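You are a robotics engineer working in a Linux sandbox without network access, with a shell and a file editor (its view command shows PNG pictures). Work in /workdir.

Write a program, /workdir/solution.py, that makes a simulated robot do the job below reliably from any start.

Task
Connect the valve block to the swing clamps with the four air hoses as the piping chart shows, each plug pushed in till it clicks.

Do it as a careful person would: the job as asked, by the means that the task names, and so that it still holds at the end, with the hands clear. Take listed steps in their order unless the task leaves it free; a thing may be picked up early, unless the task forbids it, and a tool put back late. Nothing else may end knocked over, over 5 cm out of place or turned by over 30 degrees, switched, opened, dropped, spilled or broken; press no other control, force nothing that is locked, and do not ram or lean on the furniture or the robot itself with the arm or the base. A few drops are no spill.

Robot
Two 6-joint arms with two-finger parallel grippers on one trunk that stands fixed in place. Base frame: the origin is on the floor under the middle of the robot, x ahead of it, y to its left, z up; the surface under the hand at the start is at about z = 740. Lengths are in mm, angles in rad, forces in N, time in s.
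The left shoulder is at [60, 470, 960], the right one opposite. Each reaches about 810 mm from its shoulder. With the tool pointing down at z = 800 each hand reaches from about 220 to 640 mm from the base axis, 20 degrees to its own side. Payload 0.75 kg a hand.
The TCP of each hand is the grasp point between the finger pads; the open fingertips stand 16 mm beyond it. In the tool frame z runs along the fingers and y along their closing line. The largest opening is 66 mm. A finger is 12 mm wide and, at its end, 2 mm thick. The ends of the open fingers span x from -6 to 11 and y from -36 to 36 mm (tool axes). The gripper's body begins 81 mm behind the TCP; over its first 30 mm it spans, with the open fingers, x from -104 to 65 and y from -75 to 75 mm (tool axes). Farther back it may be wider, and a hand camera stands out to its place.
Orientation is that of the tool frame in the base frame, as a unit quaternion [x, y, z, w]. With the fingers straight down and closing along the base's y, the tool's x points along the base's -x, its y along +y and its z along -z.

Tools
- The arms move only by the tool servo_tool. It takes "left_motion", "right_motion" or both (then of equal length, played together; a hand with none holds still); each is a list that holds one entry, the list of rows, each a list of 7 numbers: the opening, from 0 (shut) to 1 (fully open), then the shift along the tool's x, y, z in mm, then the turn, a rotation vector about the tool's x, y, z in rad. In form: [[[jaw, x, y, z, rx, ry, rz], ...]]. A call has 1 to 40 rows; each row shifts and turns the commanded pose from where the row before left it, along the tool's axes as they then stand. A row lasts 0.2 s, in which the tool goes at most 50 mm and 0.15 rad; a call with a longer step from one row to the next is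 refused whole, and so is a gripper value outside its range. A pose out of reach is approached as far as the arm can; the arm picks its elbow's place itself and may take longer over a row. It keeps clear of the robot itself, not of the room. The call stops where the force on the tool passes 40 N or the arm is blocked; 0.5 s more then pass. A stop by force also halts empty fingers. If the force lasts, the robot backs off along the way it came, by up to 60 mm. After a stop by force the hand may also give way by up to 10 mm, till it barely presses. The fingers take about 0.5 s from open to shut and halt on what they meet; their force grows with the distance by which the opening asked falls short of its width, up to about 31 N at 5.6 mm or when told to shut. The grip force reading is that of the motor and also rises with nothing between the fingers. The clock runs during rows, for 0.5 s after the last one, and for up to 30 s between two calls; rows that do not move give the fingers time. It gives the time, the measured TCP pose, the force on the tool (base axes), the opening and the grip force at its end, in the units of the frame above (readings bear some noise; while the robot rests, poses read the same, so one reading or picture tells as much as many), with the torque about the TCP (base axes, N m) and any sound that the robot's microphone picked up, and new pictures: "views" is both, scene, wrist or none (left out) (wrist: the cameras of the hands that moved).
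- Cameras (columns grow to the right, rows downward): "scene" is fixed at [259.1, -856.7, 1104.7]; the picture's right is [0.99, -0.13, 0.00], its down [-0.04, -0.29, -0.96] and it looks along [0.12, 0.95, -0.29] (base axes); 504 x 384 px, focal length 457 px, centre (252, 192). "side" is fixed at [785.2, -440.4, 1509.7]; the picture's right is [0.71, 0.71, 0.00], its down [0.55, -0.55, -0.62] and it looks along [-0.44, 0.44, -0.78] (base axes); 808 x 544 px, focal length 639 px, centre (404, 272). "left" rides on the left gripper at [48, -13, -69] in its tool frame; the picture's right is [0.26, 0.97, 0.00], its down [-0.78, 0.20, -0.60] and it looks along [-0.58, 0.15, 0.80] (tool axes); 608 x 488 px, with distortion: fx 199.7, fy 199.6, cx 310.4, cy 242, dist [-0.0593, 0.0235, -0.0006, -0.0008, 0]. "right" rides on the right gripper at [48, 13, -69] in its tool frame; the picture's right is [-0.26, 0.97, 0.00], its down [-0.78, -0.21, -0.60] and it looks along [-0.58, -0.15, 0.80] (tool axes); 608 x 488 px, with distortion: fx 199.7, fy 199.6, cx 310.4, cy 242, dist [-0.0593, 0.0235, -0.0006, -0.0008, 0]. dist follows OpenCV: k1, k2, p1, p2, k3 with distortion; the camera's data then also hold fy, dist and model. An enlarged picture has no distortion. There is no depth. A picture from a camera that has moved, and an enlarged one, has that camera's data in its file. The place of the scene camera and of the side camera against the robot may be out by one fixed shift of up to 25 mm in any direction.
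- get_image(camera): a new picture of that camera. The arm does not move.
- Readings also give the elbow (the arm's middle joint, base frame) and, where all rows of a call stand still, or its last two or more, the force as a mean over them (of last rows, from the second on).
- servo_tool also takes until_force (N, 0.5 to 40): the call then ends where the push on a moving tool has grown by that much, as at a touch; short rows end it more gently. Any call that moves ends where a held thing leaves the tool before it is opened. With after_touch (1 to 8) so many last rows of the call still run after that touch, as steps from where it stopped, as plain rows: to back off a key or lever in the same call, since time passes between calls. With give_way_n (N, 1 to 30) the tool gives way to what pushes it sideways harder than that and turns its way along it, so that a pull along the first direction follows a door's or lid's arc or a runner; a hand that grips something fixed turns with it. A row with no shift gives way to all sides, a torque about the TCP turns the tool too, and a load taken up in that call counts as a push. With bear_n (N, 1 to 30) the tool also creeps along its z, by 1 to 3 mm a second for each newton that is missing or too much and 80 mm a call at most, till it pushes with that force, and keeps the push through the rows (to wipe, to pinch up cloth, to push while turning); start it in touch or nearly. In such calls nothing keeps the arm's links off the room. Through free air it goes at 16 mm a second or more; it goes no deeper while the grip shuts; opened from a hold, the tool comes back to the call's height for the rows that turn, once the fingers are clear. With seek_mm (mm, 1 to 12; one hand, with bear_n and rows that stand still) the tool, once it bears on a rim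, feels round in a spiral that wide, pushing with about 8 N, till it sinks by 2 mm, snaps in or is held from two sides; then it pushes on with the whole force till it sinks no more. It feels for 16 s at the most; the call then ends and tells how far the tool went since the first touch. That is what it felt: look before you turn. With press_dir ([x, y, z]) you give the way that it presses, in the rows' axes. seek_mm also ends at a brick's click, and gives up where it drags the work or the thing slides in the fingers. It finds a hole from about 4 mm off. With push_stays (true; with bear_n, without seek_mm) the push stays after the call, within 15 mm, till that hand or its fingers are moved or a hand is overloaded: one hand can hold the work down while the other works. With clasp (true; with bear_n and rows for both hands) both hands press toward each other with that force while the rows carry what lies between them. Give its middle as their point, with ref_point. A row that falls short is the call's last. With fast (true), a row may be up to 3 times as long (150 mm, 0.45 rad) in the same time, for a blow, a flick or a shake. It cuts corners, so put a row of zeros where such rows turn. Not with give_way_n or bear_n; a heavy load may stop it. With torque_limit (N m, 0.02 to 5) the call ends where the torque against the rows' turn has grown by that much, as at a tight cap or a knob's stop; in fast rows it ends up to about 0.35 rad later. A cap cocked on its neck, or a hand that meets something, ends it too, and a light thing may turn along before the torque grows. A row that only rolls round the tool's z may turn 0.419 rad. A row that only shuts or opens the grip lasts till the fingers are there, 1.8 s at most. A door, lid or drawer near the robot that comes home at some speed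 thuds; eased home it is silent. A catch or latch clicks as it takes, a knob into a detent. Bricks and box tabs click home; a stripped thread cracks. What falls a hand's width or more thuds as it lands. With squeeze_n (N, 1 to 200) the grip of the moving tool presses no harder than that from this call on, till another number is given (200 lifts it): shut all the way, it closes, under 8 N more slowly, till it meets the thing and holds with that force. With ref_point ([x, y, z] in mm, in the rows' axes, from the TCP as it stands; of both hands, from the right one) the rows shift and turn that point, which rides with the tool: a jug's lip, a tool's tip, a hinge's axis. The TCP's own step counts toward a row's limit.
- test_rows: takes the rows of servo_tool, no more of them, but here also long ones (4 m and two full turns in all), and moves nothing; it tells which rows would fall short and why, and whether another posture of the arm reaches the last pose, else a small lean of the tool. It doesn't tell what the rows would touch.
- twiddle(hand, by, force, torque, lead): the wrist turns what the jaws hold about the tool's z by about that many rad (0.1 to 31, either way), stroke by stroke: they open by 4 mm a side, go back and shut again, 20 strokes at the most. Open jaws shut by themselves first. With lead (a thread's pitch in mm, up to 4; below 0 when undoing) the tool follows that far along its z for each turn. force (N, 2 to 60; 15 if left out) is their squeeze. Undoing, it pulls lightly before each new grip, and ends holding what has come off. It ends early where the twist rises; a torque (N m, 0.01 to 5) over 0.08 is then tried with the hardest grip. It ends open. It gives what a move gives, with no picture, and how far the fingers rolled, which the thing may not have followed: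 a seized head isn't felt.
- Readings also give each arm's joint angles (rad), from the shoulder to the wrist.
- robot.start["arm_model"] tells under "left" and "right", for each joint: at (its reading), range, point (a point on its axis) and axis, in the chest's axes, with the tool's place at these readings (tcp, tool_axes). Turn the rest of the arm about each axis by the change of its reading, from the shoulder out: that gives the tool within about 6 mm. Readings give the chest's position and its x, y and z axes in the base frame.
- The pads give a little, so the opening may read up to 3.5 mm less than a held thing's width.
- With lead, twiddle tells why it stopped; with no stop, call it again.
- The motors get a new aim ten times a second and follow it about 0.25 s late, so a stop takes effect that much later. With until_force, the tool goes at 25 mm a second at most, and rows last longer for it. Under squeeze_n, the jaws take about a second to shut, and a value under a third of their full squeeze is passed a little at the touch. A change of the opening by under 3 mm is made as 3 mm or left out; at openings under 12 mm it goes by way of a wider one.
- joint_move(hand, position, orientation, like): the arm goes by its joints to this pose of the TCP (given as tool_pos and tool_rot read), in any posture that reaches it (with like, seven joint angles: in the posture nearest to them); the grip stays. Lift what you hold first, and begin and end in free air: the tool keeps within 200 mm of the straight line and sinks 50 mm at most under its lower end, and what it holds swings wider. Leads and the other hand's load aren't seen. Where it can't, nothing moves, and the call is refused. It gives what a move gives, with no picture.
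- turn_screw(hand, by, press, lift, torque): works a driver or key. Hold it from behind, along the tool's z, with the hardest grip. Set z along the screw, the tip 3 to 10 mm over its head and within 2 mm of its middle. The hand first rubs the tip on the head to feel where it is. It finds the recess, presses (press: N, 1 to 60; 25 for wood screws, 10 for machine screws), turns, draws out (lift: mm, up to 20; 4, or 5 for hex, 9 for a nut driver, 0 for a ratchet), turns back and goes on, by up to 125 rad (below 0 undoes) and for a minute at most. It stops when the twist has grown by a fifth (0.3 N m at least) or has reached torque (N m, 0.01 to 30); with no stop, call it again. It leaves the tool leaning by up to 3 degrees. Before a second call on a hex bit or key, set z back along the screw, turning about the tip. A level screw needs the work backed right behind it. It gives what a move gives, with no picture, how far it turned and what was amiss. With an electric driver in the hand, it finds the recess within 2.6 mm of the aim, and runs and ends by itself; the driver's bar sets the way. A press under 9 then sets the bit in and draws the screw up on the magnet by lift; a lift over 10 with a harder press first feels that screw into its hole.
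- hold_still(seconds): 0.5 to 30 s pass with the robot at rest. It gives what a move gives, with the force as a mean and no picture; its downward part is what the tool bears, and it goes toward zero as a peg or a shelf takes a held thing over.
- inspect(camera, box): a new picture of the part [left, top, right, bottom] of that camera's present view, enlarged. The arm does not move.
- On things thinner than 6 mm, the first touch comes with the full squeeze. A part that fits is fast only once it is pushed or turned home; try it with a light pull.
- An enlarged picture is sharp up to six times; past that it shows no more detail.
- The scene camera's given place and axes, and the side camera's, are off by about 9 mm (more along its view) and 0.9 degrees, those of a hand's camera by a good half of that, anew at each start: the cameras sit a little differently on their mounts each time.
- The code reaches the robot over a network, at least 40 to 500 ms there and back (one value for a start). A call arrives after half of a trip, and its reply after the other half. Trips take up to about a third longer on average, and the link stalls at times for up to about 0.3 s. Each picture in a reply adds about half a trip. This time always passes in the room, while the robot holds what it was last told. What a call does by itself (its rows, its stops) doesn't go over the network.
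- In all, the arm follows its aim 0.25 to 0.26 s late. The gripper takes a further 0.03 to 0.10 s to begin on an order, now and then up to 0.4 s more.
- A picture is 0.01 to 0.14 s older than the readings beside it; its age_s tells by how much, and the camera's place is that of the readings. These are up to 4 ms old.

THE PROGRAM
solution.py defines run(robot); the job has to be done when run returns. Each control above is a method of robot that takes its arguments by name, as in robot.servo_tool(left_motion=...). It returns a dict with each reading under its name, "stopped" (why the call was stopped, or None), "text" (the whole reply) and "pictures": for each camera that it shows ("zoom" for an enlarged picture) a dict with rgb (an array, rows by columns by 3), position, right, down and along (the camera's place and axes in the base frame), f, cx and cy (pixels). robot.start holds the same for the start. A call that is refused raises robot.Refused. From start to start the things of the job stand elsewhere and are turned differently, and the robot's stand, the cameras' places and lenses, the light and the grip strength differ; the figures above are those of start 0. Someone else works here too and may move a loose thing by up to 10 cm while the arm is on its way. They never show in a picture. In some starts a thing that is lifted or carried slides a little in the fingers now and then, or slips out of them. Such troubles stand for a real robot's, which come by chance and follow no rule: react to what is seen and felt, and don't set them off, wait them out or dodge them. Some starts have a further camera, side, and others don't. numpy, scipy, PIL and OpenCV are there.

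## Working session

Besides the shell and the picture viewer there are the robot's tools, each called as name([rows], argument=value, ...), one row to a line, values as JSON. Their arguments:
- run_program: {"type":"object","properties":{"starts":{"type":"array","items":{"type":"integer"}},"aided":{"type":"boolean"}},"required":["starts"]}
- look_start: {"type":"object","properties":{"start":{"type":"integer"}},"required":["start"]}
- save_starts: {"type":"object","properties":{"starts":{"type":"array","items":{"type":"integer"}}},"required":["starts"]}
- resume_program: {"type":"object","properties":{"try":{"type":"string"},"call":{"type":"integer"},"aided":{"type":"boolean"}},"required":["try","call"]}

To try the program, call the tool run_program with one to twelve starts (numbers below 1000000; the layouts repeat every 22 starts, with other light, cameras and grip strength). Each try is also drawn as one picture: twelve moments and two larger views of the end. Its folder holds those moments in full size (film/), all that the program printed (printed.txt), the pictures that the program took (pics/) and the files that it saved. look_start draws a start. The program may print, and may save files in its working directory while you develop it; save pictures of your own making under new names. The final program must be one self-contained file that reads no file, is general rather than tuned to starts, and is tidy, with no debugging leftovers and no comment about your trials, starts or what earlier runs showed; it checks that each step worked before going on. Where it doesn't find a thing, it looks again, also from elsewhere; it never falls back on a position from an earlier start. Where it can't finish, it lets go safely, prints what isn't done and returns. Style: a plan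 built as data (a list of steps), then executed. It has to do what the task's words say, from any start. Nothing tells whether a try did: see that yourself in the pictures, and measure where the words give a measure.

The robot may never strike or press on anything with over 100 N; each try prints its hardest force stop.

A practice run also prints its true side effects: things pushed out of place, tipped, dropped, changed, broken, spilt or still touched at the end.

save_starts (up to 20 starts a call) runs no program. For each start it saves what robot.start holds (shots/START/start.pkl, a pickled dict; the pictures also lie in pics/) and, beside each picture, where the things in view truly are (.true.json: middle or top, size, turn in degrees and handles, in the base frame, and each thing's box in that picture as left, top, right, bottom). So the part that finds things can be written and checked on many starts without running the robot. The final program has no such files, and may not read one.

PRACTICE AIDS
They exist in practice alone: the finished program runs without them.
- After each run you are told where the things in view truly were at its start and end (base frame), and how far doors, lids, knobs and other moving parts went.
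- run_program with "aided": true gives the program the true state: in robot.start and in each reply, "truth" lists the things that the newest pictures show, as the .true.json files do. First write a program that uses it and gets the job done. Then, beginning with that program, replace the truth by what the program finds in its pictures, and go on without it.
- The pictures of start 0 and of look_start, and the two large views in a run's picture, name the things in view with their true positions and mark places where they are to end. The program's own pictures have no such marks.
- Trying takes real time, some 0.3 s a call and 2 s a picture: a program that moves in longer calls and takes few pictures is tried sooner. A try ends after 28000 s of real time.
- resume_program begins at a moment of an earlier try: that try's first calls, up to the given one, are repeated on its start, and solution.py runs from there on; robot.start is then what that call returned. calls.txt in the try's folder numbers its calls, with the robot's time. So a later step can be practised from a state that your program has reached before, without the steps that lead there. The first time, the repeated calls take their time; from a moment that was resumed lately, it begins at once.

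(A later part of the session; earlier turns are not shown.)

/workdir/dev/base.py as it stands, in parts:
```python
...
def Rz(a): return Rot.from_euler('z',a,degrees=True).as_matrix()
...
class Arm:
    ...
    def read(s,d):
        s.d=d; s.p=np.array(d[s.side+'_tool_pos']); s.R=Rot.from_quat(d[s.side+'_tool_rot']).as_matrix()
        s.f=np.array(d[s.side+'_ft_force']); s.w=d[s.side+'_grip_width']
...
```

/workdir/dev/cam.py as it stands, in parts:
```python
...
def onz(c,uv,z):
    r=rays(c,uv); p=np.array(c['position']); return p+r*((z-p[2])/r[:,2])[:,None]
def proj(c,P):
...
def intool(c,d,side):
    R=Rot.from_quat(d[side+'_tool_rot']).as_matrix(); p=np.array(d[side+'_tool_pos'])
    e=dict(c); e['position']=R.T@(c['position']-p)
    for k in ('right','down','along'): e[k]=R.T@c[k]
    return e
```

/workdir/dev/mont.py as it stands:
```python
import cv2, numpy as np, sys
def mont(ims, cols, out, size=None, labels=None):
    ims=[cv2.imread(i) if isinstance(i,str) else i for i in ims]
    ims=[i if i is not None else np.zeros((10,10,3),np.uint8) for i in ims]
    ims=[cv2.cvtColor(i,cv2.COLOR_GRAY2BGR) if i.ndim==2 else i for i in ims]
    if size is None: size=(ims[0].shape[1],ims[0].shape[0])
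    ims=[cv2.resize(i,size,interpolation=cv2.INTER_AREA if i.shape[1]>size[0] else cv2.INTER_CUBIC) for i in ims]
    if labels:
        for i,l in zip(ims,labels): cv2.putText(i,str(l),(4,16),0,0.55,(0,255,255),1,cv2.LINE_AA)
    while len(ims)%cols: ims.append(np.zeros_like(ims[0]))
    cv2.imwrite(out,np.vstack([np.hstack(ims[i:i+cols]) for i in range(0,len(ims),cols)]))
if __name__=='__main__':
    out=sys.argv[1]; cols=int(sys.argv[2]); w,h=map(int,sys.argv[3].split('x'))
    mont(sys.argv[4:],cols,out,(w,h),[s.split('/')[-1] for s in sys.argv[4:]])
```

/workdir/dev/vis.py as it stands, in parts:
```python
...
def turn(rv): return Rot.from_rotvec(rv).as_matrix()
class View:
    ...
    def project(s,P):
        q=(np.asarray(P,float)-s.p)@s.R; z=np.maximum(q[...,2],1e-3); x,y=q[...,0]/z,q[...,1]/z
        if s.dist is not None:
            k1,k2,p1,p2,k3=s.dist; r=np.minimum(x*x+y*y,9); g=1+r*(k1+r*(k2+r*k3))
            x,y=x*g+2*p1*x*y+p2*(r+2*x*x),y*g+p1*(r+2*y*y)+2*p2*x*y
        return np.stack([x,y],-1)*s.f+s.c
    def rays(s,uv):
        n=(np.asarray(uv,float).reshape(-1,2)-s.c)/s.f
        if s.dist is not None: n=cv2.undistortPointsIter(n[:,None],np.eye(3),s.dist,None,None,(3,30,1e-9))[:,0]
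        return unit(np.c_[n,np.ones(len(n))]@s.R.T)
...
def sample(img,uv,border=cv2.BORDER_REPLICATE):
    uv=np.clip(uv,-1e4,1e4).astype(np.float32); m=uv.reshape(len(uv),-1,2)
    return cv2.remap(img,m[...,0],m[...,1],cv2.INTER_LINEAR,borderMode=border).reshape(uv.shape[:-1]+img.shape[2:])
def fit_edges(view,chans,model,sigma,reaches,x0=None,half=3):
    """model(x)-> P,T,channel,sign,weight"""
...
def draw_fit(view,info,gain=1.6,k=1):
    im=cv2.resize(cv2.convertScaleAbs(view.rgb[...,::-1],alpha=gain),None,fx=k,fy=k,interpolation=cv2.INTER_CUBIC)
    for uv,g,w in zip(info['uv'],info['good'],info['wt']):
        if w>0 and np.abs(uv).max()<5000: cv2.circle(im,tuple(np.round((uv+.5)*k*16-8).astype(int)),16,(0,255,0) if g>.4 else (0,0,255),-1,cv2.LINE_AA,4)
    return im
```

View /workdir/v/a.png

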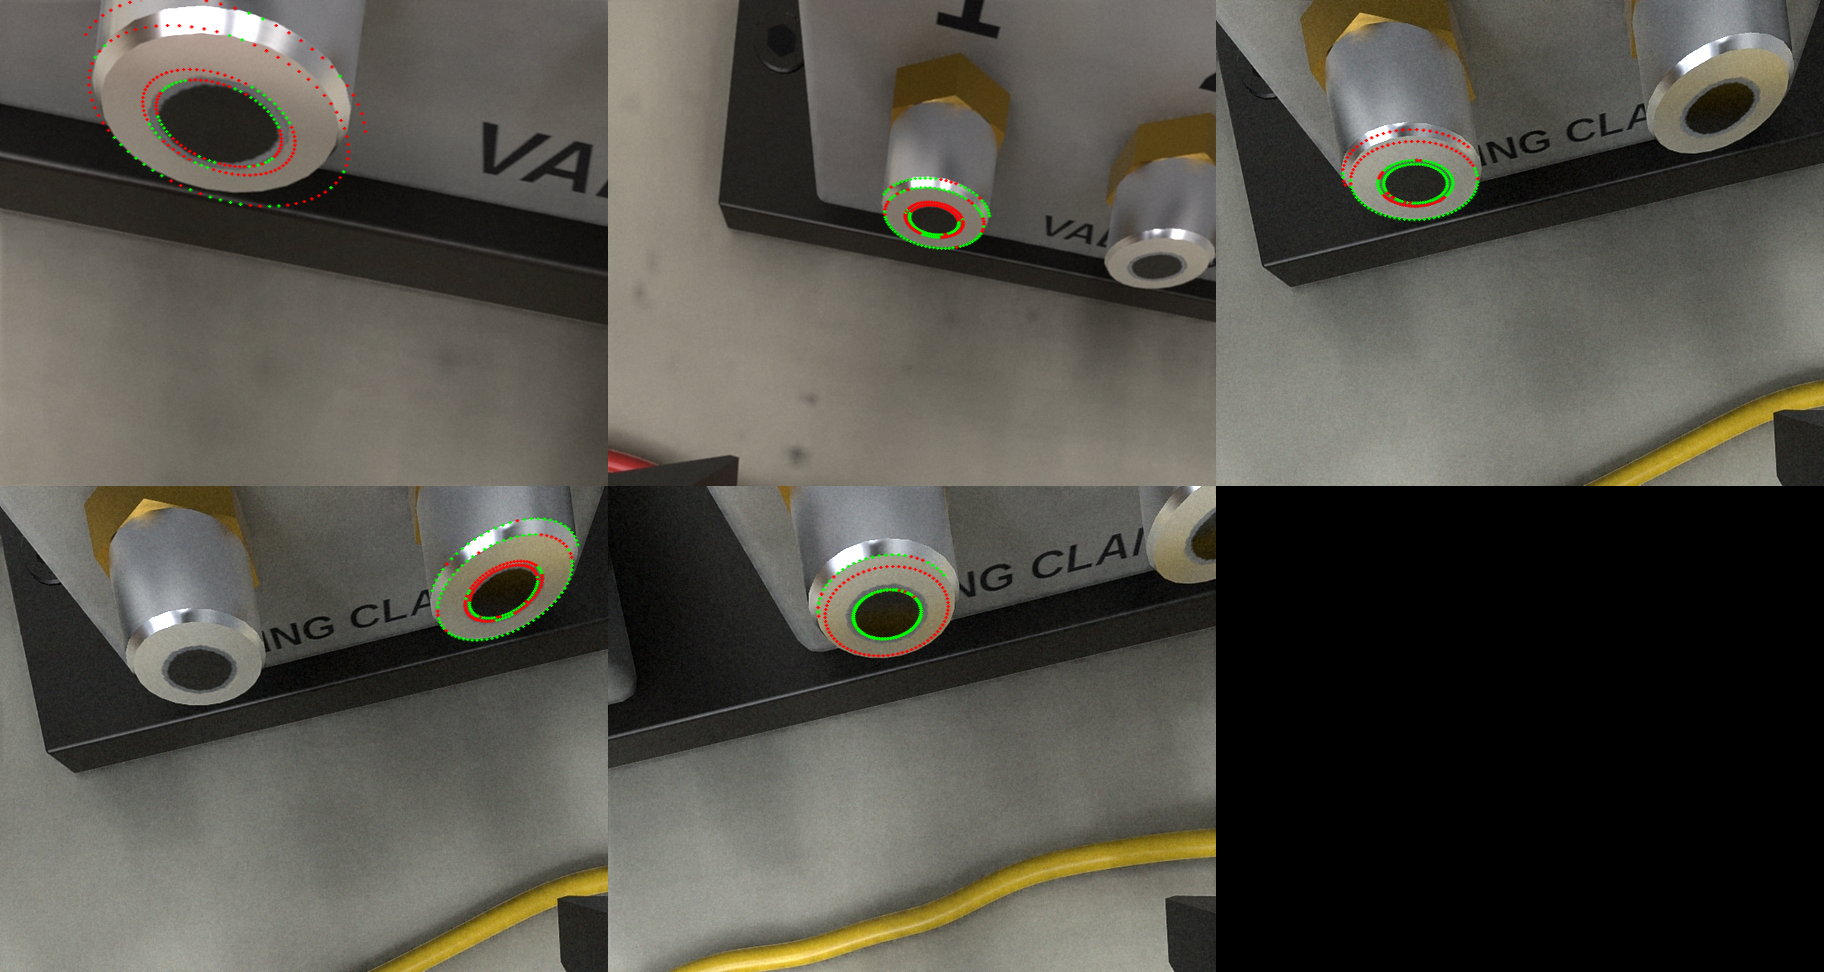

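```bash
cd /workdir; cat > dev/m4.py <<'E'
exec(open('dev/base.py').read()); exec(open('dev/vis.py').read())
import sys; sys.path.insert(0,'dev')
from mont import *
LOG=pickle.load(open('runs/006_start0/log.pkl','rb'))
def logl(rgb,s=1): return np.log(cv2.GaussianBlur(rgb.astype(np.float32).mean(2),(0,0),s)+8)
def port_fit(view,uv0,dist):
    c0=view.p+view.rays(uv0)[0]*dist
    ch=np.dstack([logl(view.rgb)/0.08]*2)
    a=np.linspace(0,2*np.pi,72,endpoint=False)
    def model(x,at):
        R=turn([0,x[3],x[4]]); c=c0+x[:3]; out=[]
        def circ(r,dx,aa,sg): 
            P=np.c_[np.full(len(aa),dx),r*np.cos(aa),r*np.sin(aa)]; T=np.c_[0*aa,-np.sin(aa),np.cos(aa)]
            out.append((P@R.T+c,T@R.T,np.zeros(len(aa),int),np.full(len(aa),sg),np.ones(len(aa))))
        circ(4.0,0,a,-1)
        return [np.concatenate(z) for z in zip(*out)]
    x,info=fit_edges(view,ch,model,[8,8,8,.2,.2],[14,10,6,4,3,3])
    print(c0+x[:3],np.degrees(x[3:5]),np.linalg.norm(c0+x[:3]-view.p),info['score'],info['sd'])
    R=turn([0,x[3],x[4]]); c=c0+x[:3]
    r,aa=np.meshgrid(np.arange(0,12,.025),np.linspace(0,2*np.pi,608),indexing='ij')
    pol=sample(view.rgb,view.project(np.stack([0*r,r*np.cos(aa),r*np.sin(aa)],-1)@R.T+c))
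    pol=cv2.convertScaleAbs(pol[...,::-1],alpha=1.5); pol[::40,::4]=(0,255,0)
    return info,pol
ims=[]
for i,uv,dist in [(14,(220,122),88),(19,(200,184),100),(21,(278,127),92)]:
    v=View(LOG[i][1]['pictures']['zoom']); info,pol=port_fit(v,uv,dist); ims+=[draw_fit(v,info),pol]
port_fit(View(LOG[19][1]['pictures']['zoom']),(502,103),97)
for uv in [(112,360),(221,379),(325,397),(422,414)]: port_fit(View(LOG[10][1]['pictures']['zoom']),uv,170)
for uv in [(176,373),(287,348),(492,303)]: port_fit(View(LOG[17][1]['pictures']['zoom']),uv,170)
mont(ims[::2]+ims[1::2],3,'v/a.png')
E
python3 dev/m4.py
```

```text
[492.88  96.56 778.53] [0.63 5.29] 94.86969282315 0.8611111111111112 [0.34 0.03 0.59 0.01 0.01]
[ 496.35 -150.12  790.94] [ 0.58 -2.33] 96.107693771439 0.9305555555555556 [0.65 0.28 1.02 0.01 0.01]
[ 496.45 -261.26  790.5 ] [-0.16 -2.91] 88.88010504187149 0.9583333333333334 [0.56 0.11 0.83 0.01 0.01]
[ 494.55 -189.35  789.06] [ 0.23 -2.76] 95.97287214444492 0.8888888888888888 [0.59 0.22 0.98 0.01 0.01]
[479.89  94.46 786.46] [-4.85  0.22] 173.83634154672103 0.7083333333333334 [4.21 1.55 5.98 0.04 0.05]
[484.31  59.25 786.12] [-5.29  2.43] 172.424302311456 0.6944444444444444 [4.57 0.15 6.19 0.04 0.06]
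[484.95  22.84 791.02] [-5.44  4.1 ] 172.09419586094162 0.6666666666666666 [4.65 1.34 6.06 0.04 0.06]
[481.72  -8.41 800.67] [-5.75  6.07] 171.81722663782884 0.6388888888888888 [4.56 2.79 5.75 0.04 0.06]
[ 487.17 -155.12  799.92] [-4.41 -4.02] 176.2367995405899 0.8333333333333334 [4.42 2.36 4.8  0.04 0.05]
[ 493.91 -190.47  788.95] [-1.72 -2.45] 180.62701582027492 1.0 [2.81 0.53 3.17 0.04 0.04]
[ 487.29 -258.71  789.93] [-2.15 -1.31] 180.19060119348575 0.9722222222222222 [3.25 1.32 3.86 0.04 0.04]
```

View /workdir/v/a.png

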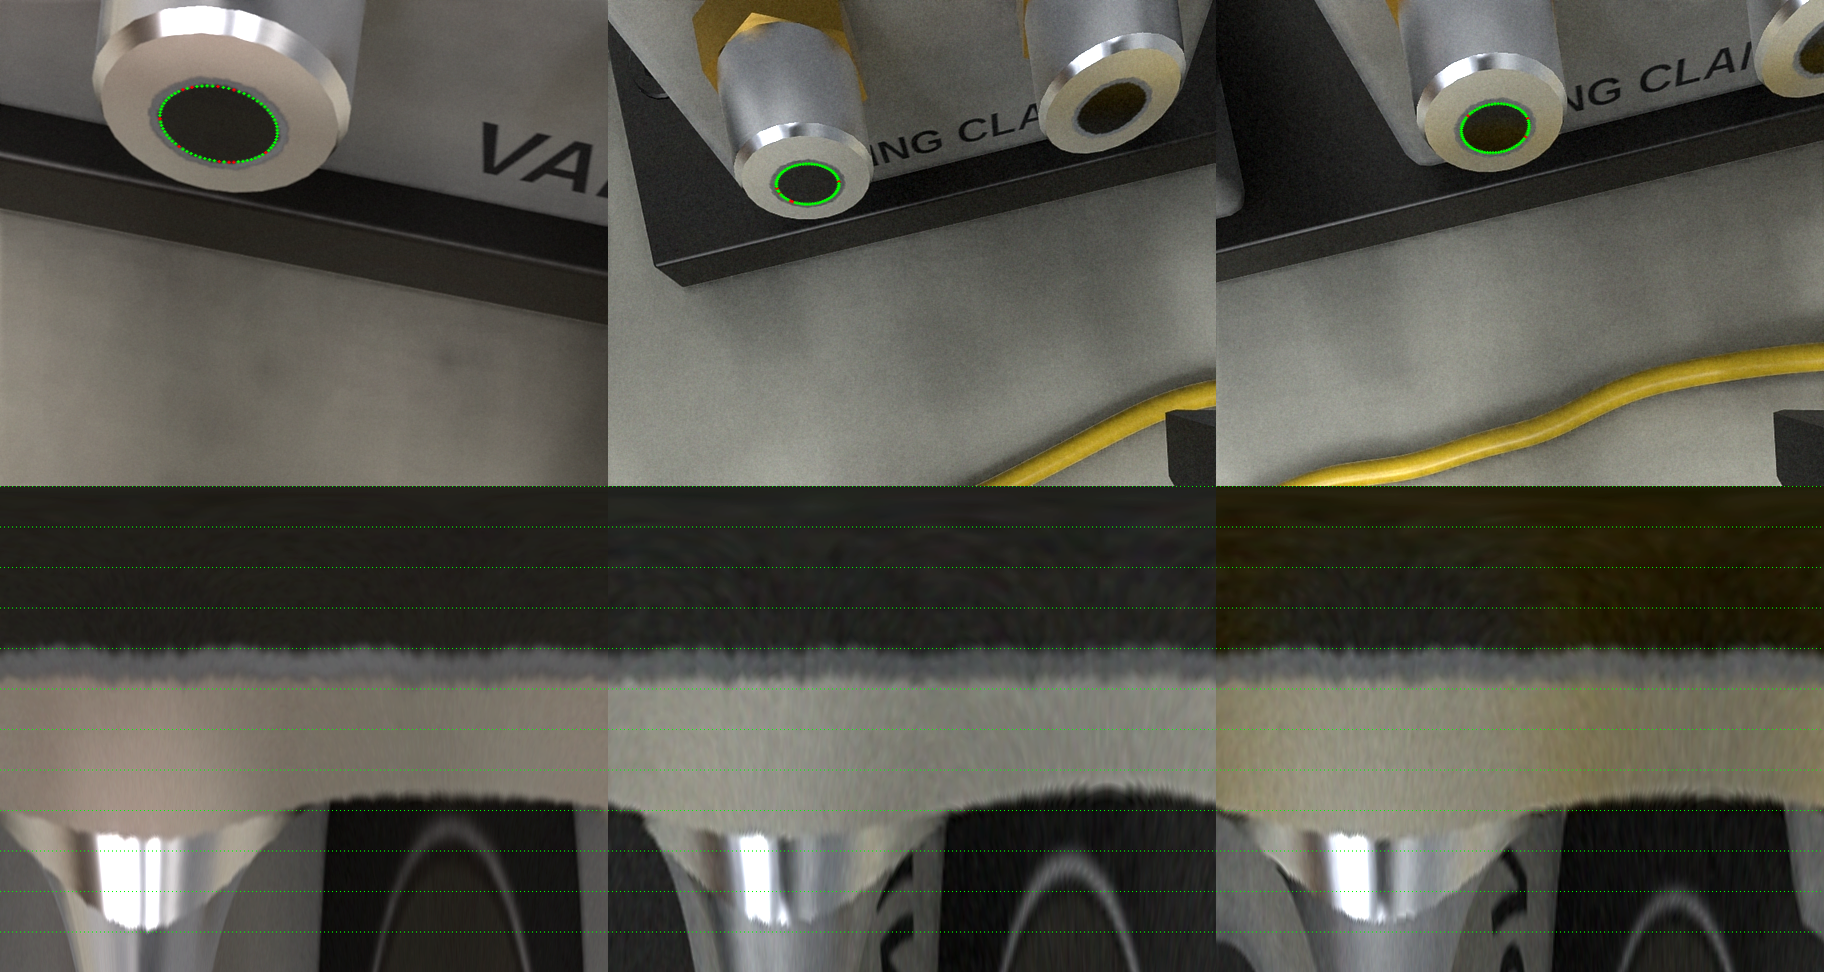

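```bash
cd /workdir; cat > dev/vis.py <<'E'
def unit(v):
    v=np.asarray(v,float); return v/np.linalg.norm(v,axis=-1,keepdims=True)
def turn(rv): return Rot.from_rotvec(rv).as_matrix()
class View:
    def __init__(s,pic,R=None,p=None,white=None):
        s.rgb=pic['rgb']; s.f=np.array([pic['f'],pic.get('fy',pic['f'])]); s.c=np.array([pic['cx'],pic['cy']])-0.5
        s.dist=np.array(pic['dist'],float) if 'dist' in pic else None
        s.R=Rot.from_matrix(np.array([pic['right'],pic['down'],pic['along']]).T).as_matrix() if R is None else R
        s.p=np.array(pic['position'],float) if p is None else p
        s.img=cv2.GaussianBlur(s.rgb.astype(np.float32),(0,0),0.8)/np.float32(white if white is not None else [120,117,105])
    def project(s,P):
        q=(np.asarray(P,float)-s.p)@s.R; z=np.maximum(q[...,2],1e-3); x,y=q[...,0]/z,q[...,1]/z
        if s.dist is not None:
            k1,k2,p1,p2,k3=s.dist; r=np.minimum(x*x+y*y,9); g=1+r*(k1+r*(k2+r*k3))
            x,y=x*g+2*p1*x*y+p2*(r+2*x*x),y*g+p1*(r+2*y*y)+2*p2*x*y
        return np.stack([x,y],-1)*s.f+s.c
    def rays(s,uv):
        n=(np.asarray(uv,float).reshape(-1,2)-s.c)/s.f
        if s.dist is not None: n=cv2.undistortPointsIter(n[:,None],np.eye(3),s.dist,None,None,(3,30,1e-9))[:,0]
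        return unit(np.c_[n,np.ones(len(n))]@s.R.T)
    def inside(s,uv,m=0):
        h,w=s.rgb.shape[:2]; return (uv[...,0]>=m)&(uv[...,0]<=w-1-m)&(uv[...,1]>=m)&(uv[...,1]<=h-1-m)
def sample(img,uv,border=cv2.BORDER_REPLICATE):
    uv=np.clip(uv,-1e4,1e4).astype(np.float32); m=uv.reshape(len(uv),-1,2)
    return cv2.remap(img,m[...,0],m[...,1],cv2.INTER_LINEAR,borderMode=border).reshape(uv.shape[:-1]+img.shape[2:])
# an edge row: point(3), tangent(3), outward(3), colour step outward(3) (zeros: any), weight
def line(a,b,n,out=(0,0,0),step=(0,0,0),w=1):
    a=np.array(a,float);b=np.array(b,float); f=(np.arange(n)+.5)/n
    return np.c_[a+f[:,None]*(b-a),np.tile([*unit(b-a),*out,*step,w],(n,1))]
def arc(x,r,angles,step=(0,0,0),w=1,at=(0,0,0)):
    c,s=np.cos(angles),np.sin(angles); o=0*c
    return np.c_[o+x+at[0],r*c+at[1],r*s+at[2],o,-s,c,o,c,s,np.tile([*step,w],(len(c),1))]
def fit_pose(view,edges,R0,p0,sigma,reaches,start=None,hidden=None,half=3):
    sigma=np.asarray(sigma,float); x=np.zeros(6)
    if start is not None: x=np.r_[R0.T@(start[1]-p0),Rot.from_matrix(R0.T@start[0]).as_rotvec()]
    pose=lambda y:(R0@turn(y[3:]),p0+R0@y[:3])
    for reach in reaches:
        R,p=pose(x); E=edges((view.p-p)@R); P=E[:,:3]@R.T+p
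        uv=view.project(P); t=unit(view.project(P+0.1*E[:,3:6]@R.T)-uv); n=np.c_[-t[:,1],t[:,0]]
        n*=np.where(((view.project(P+0.1*E[:,6:9]@R.T)-uv)*n).sum(1)<0,-1,1)[:,None]
        off=np.arange(-reach-2,reach+3); al=np.arange(-half,half+1)
        prof=sample(view.img,uv[:,None,None]+off[None,:,None,None]*n[:,None,None]+al[None,None,:,None]*t[:,None,None]).mean(2)
        d=prof[:,2:]-prof[:,:-2]
        d=np.where(E[:,9:12].any(1)[:,None],np.einsum('ijk,ik->ij',d,E[:,9:12]),np.linalg.norm(d,axis=2)*10)
        k=1+np.argmax((d*np.exp(-0.5*(off[1:-1]/(1.2*reach))**2))[:,1:-1],1); i=np.arange(len(P))
        a,b,c=d[i,k-1],d[i,k],d[i,k+1]
        goal=uv+(off[1:-1][k]+np.clip(0.5*(a-c)/np.minimum(a-2*b+c,-1e-9),-.5,.5))[:,None]*n
        wt=E[:,12]*view.inside(uv,3)
        if hidden is not None: wt=wt*(sample(hidden,uv[None])[0]==0)
        clear=np.clip(b,0,1)*(b>=a)*(b>=c)
        def res(y):
            R,p=pose(y); return ((view.project(E[:,:3]@R.T+p)-goal)*n).sum(1)
        for it in range(4):
            r=res(x); J=np.stack([(res(x+e*1e-2)-r)/1e-2 for e in np.diag(sigma)],1)
            scale=max(1.0,reach/2/(1+it*0.4)); w=wt*clear/(1+(r/scale)**2)**2/scale**2
            H=J.T@(J*w[:,None])+np.eye(6)
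            x=x-sigma*np.linalg.solve(H,J.T@(w*r)+x/sigma)
    r=res(x); good=(np.abs(r)<1.5)*clear; R,p=pose(x)
    return R,p,dict(x=x,good=good,wt=wt,uv=view.project(E[:,:3]@R.T+p),r=r,sd=sigma*np.sqrt(np.diag(np.linalg.inv(H))),score=(good*wt).sum()/max(wt.sum(),1e-9),n=(good*wt).sum(),E=E)
def draw_fit(view,info,gain=1.6,k=1):
    im=cv2.resize(cv2.convertScaleAbs(view.rgb[...,::-1],alpha=gain),None,fx=k,fy=k,interpolation=cv2.INTER_CUBIC)
    for uv,g,w in zip(info['uv'],info['good'],info['wt']):
        if w>0 and np.abs(uv).max()<5000: cv2.circle(im,tuple(np.round((uv+.5)*k*16-8).astype(int)),16,(0,255,0) if g>.4 else (0,0,255),-1,cv2.LINE_AA,4)
    return im
HEX_R=8.08; HEX_L=26.0; NIP_L=13.0; NIP_R=3.5
FROM_BRASS=(-6,-4,10); BRIGHTER=(3,3,3)
def plug_edges(eye):
    """origin: front face of the hexagon, x toward the tip"""
    ang=np.arange(6)*np.pi/3; V=HEX_R*np.c_[0*ang,np.cos(ang),np.sin(ang)]; N=unit(V+np.roll(V,-1,0))
    seen=N@eye>7.0; back=np.array([-HEX_L,0,0]); E=[]
    for k in range(6):
        if seen[k] and seen[k-1]: E.append(line(V[k]+back,V[k],20,w=0.5))
        elif seen[k] or seen[k-1]: E.append(line(V[k]+back,V[k],20,V[k],FROM_BRASS))
        if seen[k]:
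            E.append(line(V[k],V[(k+1)%6],6)); E.append(line(V[k]+back,V[(k+1)%6]+back,6))
    return np.vstack(E)
E
cat > dev/m5.py <<'E'
exec(open('dev/base.py').read()); exec(open('dev/vis.py').read())
import sys; sys.path.insert(0,'dev')
from mont import *
LOG=pickle.load(open('runs/006_start0/log.pkl','rb'))
ims=[]
for i,uv,dist in [(3,(272,258),150),(5,(284,297),124)]:
    v=View(LOG[i][1]['pictures']['zoom']); p0=v.p+v.rays(uv)[0]*dist
    for HEX_L in (25,25.5,26,26.5,27):
        R,p,info=fit_pose(v,plug_edges,Rz(90),p0,[5,5,10,.2,.1,.2],[8,6,4,3,3,3])
        print(HEX_L,p,info['x'][:3],np.degrees(info['x'][3:]),info['score'],info['sd'][:3],np.degrees(info['sd'][3:]),np.sqrt((info['r']**2*info['good']).sum()/info['good'].sum()))
        if HEX_L==26: ims.append(draw_fit(v,info)); Rb,pb=R,p
    # unwrap in the plane through the axis facing the camera
    e=unit(np.cross(Rb[:,0],v.p-pb)); X,Y=np.meshgrid(np.arange(-40,20,60/608),np.arange(-24,24,60/608))
    im=cv2.convertScaleAbs(sample(v.rgb,v.project(pb+X[...,None]*Rb[:,0]+Y[...,None]*e))[...,::-1],alpha=1.6)
    im[(np.abs((X+.5)%1-.5)<.05)&(np.abs((Y+.5)%1-.5)<.05)]=(0,160,0); im[(np.abs((X+2.5)%5-2.5)<.11)&(np.abs((Y+2.5)%5-2.5)<.11)]=(0,0,255)
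    ims.append(im)
mont(ims,2,'v/a.png',(912,730))
from cam import intool
d=LOG[6][1]; v=View(intool(LOG[7][1]['pictures']['zoom'],d,'left'))
def hit(v,uv,y): r=v.rays(uv)[0]; return v.p+r*(y-v.p[1])/r[1]
print('E',hit(v,(225,485),-6.5+3.4))
d=LOG[2][1]; v=View(intool(LOG[3][1]['pictures']['zoom'],d,'left'))
print('D',hit(v,(21,485),-33+3.4),hit(v,(511,485),33+3.4),'B',hit(v,(122.5,274),-33+3.4),hit(v,(484,355),33+3.4),'A',hit(v,(127,218),-33+3.4),hit(v,(508,309.5),33+3.4))
E
python3 dev/m5.py
```

```text
25 [456.42 250.41 733.15] [ 0.   -0.44  0.72] [-0.04  1.97 -2.55] 0.8424108213124176 [0.09 0.08 0.46] [0.75 1.04 0.32] 0.35716909943086034
25.5 [456.86 250.57 730.02] [ 0.16 -0.89 -2.41] [-1.51  2.   -2.69] 0.6718903528526425 [0.09 0.11 0.5 ] [0.94 1.05 0.36] 0.3712754490141926
26 [457.17 250.74 727.21] [ 0.34 -1.19 -5.22] [-3.93  1.96 -2.59] 0.6322640660994997 [0.09 0.11 0.53] [1.02 1.1  0.37] 0.19147030671625953
26.5 [456.27 250.24 735.15] [-0.17 -0.29  2.72] [ 0.54  1.88 -2.6 ] 0.7067033479300638 [0.11 0.08 0.62] [0.68 1.29 0.29] 0.17469079951262084
27 [456.27 250.23 735.06] [-0.18 -0.3   2.63] [ 0.52  2.09 -2.61] 0.6824506547612449 [0.11 0.09 0.72] [0.68 1.28 0.29] 0.1681103297853897
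25 [457.04 251.67 733.92] [-0.6  -0.26 -1.58] [-0.69  2.07 -2.49] 0.7039377475933483 [0.05 0.07 0.26] [0.45 0.64 0.23] 0.3861696806934815
25.5 [457.36 251.85 731.61] [-0.42 -0.58 -3.89] [-2.36  2.07 -2.46] 0.6648323573948195 [0.06 0.07 0.28] [0.49 0.68 0.23] 0.1818332797362994
26 [456.74 251.49 736.11] [-0.78  0.04  0.61] [ 0.55  2.01 -2.51] 0.7300751005144169 [0.07 0.05 0.39] [0.37 0.81 0.18] 0.1451037176054229
26.5 [456.74 251.49 736.08] [-0.77  0.03  0.58] [ 0.55  1.98 -2.5 ] 0.7290454651229084 [0.07 0.05 0.38] [0.37 0.81 0.18] 0.16840964762042823
27 [456.73 251.49 736.16] [-0.78  0.04  0.66] [ 0.57  1.98 -2.49] 0.7676034702846174 [0.07 0.05 0.37] [0.37 0.81 0.19] 0.166652900122191
E [-15.08  -3.1   16.37]
D [ -9.86 -29.6  -23.35] [-9.59 36.4  -8.12] B [ -6.71 -29.6   22.67] [-4.   36.4  18.55] A [  4.02 -29.6   22.2 ] [ 5.79 36.4  18.82]
```

View /workdir/v/a.png

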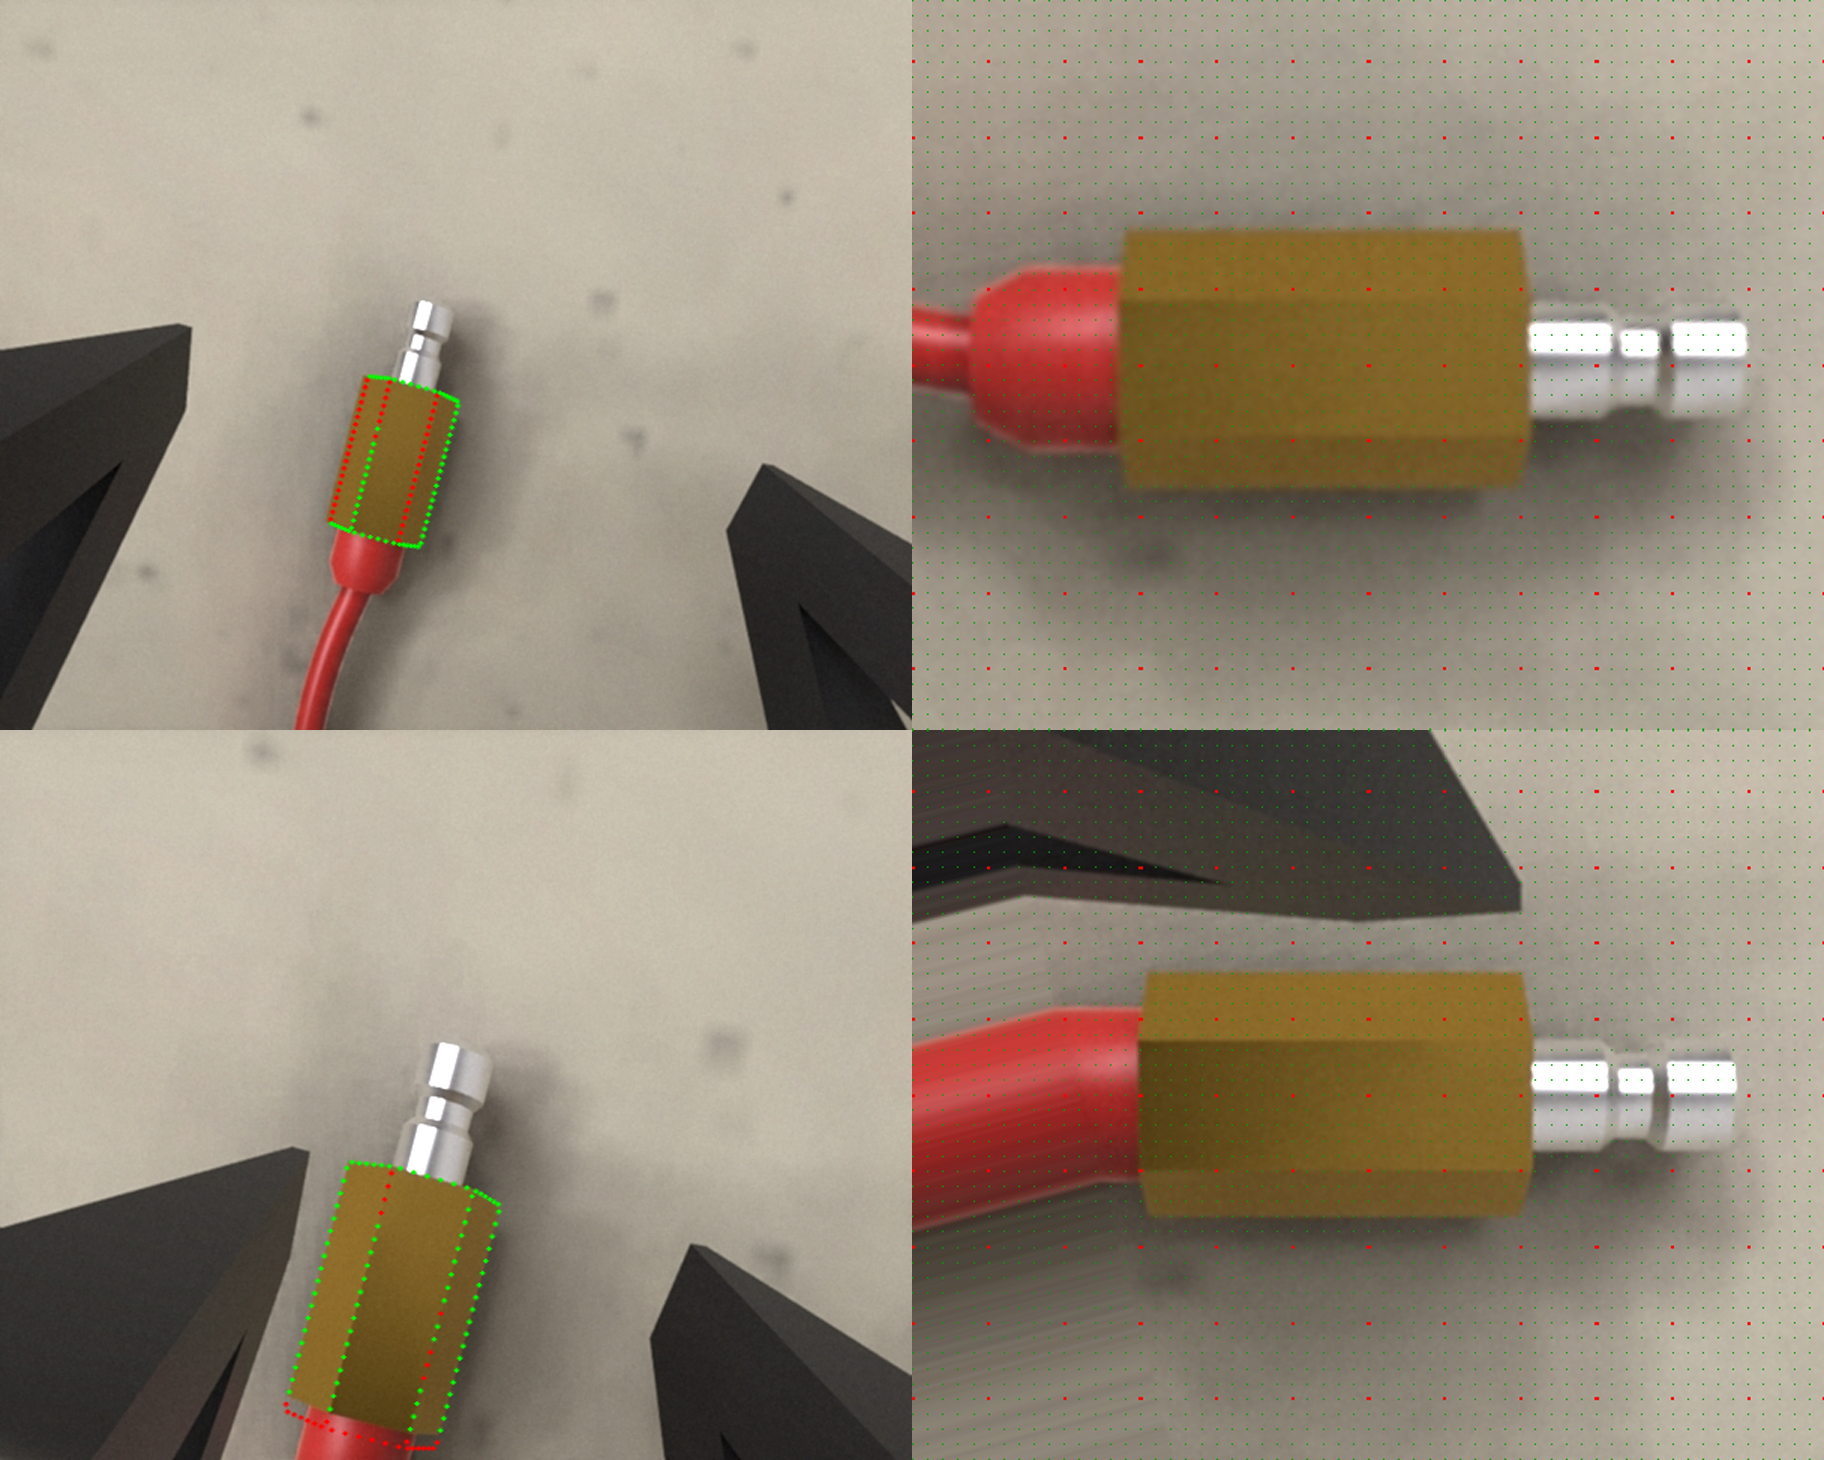

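```bash
cd /workdir; cat > dev/m6.py <<'E'
exec(open('dev/base.py').read()); exec(open('dev/vis.py').read())
import sys; sys.path.insert(0,'dev')
from cam import intool
from scipy.optimize import least_squares
LOG=pickle.load(open('runs/006_start0/log.pkl','rb'))
obs={'A-':[(127,218),(205.5,281),(280,268)],'A2-':[(117,215.5),(194,278),(264,263)],'B-':[(122.5,274),(193,350),None],'C-':[(0,233),(0,332),(0,369)],'D-':[(21,485),(146,485),None],'E-':[None,None,(225,485)],
 'A+':[(508,309.5),(459,343),(430,305)],'A2+':[(517,311),(468,343),(445,307)],'B+':[(484,355),(433,404),(395,399)],'C+':[(607,362),(607,429),(607,416)],'D+':[(511,485),(443,485),(400,485)]}
V=[(View(intool(LOG[i][1]['pictures']['zoom'],LOG[i-1][1],'left')),LOG[i-1][1]['left_grip_width']) for i in (3,5,7)]
def res(x,pr=False):
    R=turn(x[3:6]); hw,th,sd,cx,cy,se,gap,zb=x[6:]; out=[]
    for k,o in obs.items():
        sg=1 if k[-1]=='+' else -1
        for (v,w),uv in zip(V,o):
            if uv is None: continue
            y=w/2+gap; A=np.array([hw,y,16]);B=np.array([-hw,y,16+zb]);A2=np.array([hw,y+th,16]); m=np.array([1,sg,1])
            pj=lambda P:v.project((P*m)@R.T+x[:3])
            if k[0] in 'AB': r=pj({'A':A,'A2':A2,'B':B}[k[:-1]])-uv; out+=list(r)
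            else:
                a,d={'C':(A2,[cx,cy,-1]),'D':(B,[-sd,0,-1]),'E':(A,[se,0,-1])}[k[0]]
                p=pj(a); t=unit(pj(a+10*np.array(d))-p); r=t[0]*(uv[1]-p[1])-t[1]*(uv[0]-p[0]); out.append(r)
            if pr: print(k,w,r)
    return np.r_[out,x[3:6]*np.array([20,100,20]),zb]
r=least_squares(res,[0,0,0,0,0,0,4.7,1.3,.2,.2,.6,.2,0,0]); print(r.x[:3],np.degrees(r.x[3:6]),np.round(r.x[6:],3).tolist()); res(r.x,True)
E
python3 dev/m6.py
```

```text
[-0.04  3.25  4.7 ] [-1.64  0.01 -1.28] [5.021, 1.308, 0.15, 0.237, 0.352, 12.591, 0.14, 0.176]
A- 66.0 [-0.25  0.15]
A- 33.0 [-3.44  0.19]
A- 13.0 [-0.1   0.15]
A2- 66.0 [1.6  0.74]
A2- 33.0 [-2.46  0.72]
A2- 13.0 [0.71 1.59]
B- 66.0 [ 0.99 -1.93]
B- 33.0 [-3.05  0.4 ]
C- 66.0 -2.2985589385766065
C- 33.0 -4.0845684680109855
C- 13.0 1.041806618120404
D- 66.0 -0.12828274066724532
D- 33.0 6.787061832467309
E- 13.0 1.0921652915385494e-08
A+ 66.0 [-0.02 -2.04]
A+ 33.0 [ 0.12 -1.51]
A+ 13.0 [ 1.53 -1.33]
A2+ 66.0 [-2.07 -1.91]
A2+ 33.0 [0.82 0.77]
A2+ 13.0 [1.21 0.11]
B+ 66.0 [ 0.13 -2.34]
B+ 33.0 [0.1  0.84]
B+ 13.0 [3.61 1.02]
C+ 66.0 1.5885536817460277
C+ 33.0 -2.394602872236746
C+ 13.0 -3.1077194182451393
D+ 66.0 3.2526438624499754
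D+ 33.0 -3.5629718336601854
D+ 13.0 -2.4299025109497854
```

```bash
cd /workdir; sed -i 's/HEX_L=26.0; NIP_L=13.0; NIP_R=3.5/HEX_L=24.0; NIP_L=14.0; NIP_R=3.6/' dev/vis.py; cat >> dev/vis.py <<'E'
def finger_points(w,sg,t=14):
    y=w/2; m=np.array([1,sg,1])
    A=np.array([5,y,16.]);B=np.array([-5,y,16.]);A2=np.array([5,y+1.3,16.])
    return [q*m for q in (A2+t*np.array([.24,.35,-1]),A2,A,B,B+t*np.array([-.15,0,-1]))]
def finger_edges(w):
    E=[]
    for sg in (-1,1):
        C,A2,A,B,D=finger_points(w,sg)
        E+=[line(C,A2,16,(1,0,0),BRIGHTER),line(A2,A,2,(1,0,0),BRIGHTER),line(A,B,14,(0,-sg,0),BRIGHTER),line(B,D,12,(0,-sg,0),BRIGHTER,.5)]
    return np.vstack(E)
def find_fingers(view,w):
    """view in the tool frame; returns the fingers' pose in it"""
    E=finger_edges(w); lum=np.minimum(view.img.mean(2),0.7)
    g=np.arange(-12,12.1,0.75); z=np.arange(-9,9.1,1.5)
    S=np.stack(np.meshgrid(g,g,z,indexing='ij'),-1).reshape(-1,3); E2=E[::2]
    P=S[:,None]+E2[:,:3]
    sc=(sample(lum,view.project(P+E2[:,6:9]*1.0))-sample(lum,view.project(P-E2[:,6:9]*1.0))).mean(1)
    s=S[np.argmax(sc)]; k=max(1,int(round(view.f[0]/200)))
    return fit_pose(view,lambda e:E,np.eye(3),np.array([0,0,0.]),[5,5,5,.015,.005,.015],[3*k,2*k,2*k,2+k//2],start=(np.eye(3),s),half=k)
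E
cat > dev/m7.py <<'E'
exec(open('dev/base.py').read()); exec(open('dev/vis.py').read())
import sys; sys.path.insert(0,'dev')
from cam import intool
from mont import *
X=[];ims=[]
for s in range(40):
    d=pickle.load(open(f'shots/{s}/start.pkl','rb'))
    for side in ('left','right'):
        c=d['pictures'][side]; v=View(intool(c,d,side),white=np.median(c['rgb'][60:160,150:450].reshape(-1,3),0))
        R,p,info=find_fingers(v,66); X.append(np.r_[R@[0,0,16]+p-[0,0,16],np.degrees(info['x'][3:]),info['score']])
        if s<12: ims.append(draw_fit(v,info,k=2)[280:600,360:900]); print(s,side,X[-1],np.median(c['rgb'][60:160,150:450].reshape(-1,3),0))
X=np.array(X); print(np.median(X[::2],0),np.median(X[1::2],0),X.std(0),np.abs(X).max(0))
mont(ims,4,'v/a.png',(480,284))
E
python3 dev/m7.py
```

```text
0 left [-0.37  2.35  3.62 -0.05  0.03 -0.24  0.95] [105. 100.  93.]
0 right [ 9.93 -0.47 -2.13  0.31  0.05 -0.05  0.98] [77. 79. 73.]
1 left [ 5.21 -1.39 -2.72 -0.04  0.08 -0.21  0.99] [114.  98.  84.]
1 right [ 2.66 -2.12 -0.61  0.56  0.   -0.54  0.81] [100.  93.  83.]
2 left [ 6.61 -1.75  3.58 -0.2   0.06  0.22  0.99] [97. 87. 74.]
2 right [10.7   2.02  8.23  0.31  0.03 -0.04  0.74] [117. 111.  99.]
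3 left [ 6.59 -0.8   2.01 -0.36  0.02  0.11  1.  ] [107. 100.  94.]
3 right [-3.63  3.15 -0.51  0.08 -0.02  0.15  0.99] [112. 102.  96.]
4 left [ 1.48  4.45 -2.57 -0.11  0.04 -0.48  0.97] [112. 109. 100.]
4 right [-7.71  1.1   7.07  0.19  0.   -0.35  0.83] [101.  92.  82.]
5 left [-0.16  4.94  1.36 -0.72  0.    0.51  0.99] [109. 102.  95.]
5 right [ 2.32  0.36 -0.94  0.61 -0.01 -0.53  0.98] [114. 105.  94.]
6 left [ 7.29  2.33 -6.86 -0.06  0.02 -0.2   0.48] [108. 100.  89.]
6 right [-1.3   2.06  6.49  0.15 -0.03  0.21  0.96] [110.  98.  86.]
7 left [-11.89   0.6   -4.04   0.08  -0.01   0.01   0.62] [108. 103.  89.]
7 right [ 5.6   3.48 -9.41  0.3  -0.04 -0.14  0.94] [103. 101.  90.]
8 left [-0.43 -0.71 -6.48 -0.23 -0.   -0.05  0.96] [94. 92. 80.]
8 right [-5.41  0.81  6.87  0.2   0.02 -0.38  0.73] [100.  96.  84.]
9 left [ 5.28 -0.86 -3.7  -0.34  0.01  0.47  0.93] [105. 104.  97.]
9 right [ 5.36  2.92 -0.56 -0.09  0.02  0.36  0.71] [83. 79. 69.]
10 left [ 5.77 -4.27 -9.06 -0.24  0.02  0.25  0.86] [109. 105.  95.]
10 right [-6.18 -5.24  4.82  0.24 -0.01  0.23  1.  ] [105.  99.  84.]
11 left [ 6.32 -3.77  0.87  0.06  0.04 -0.07  0.99] [110. 102.  89.]
11 right [ 4.3  -1.89 -4.74  0.05  0.02  0.51  0.98] [112. 107.  95.]
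[ 1.71 -0.6   1.42 -0.15  0.02 -0.07  0.96] [ 2.57 -0.11 -0.54  0.3   0.01 -0.11  0.93] [5.09 3.34 4.83 0.32 0.03 0.32 0.15] [13.08 11.7  10.34  0.76  0.08  0.93  1.  ]
```

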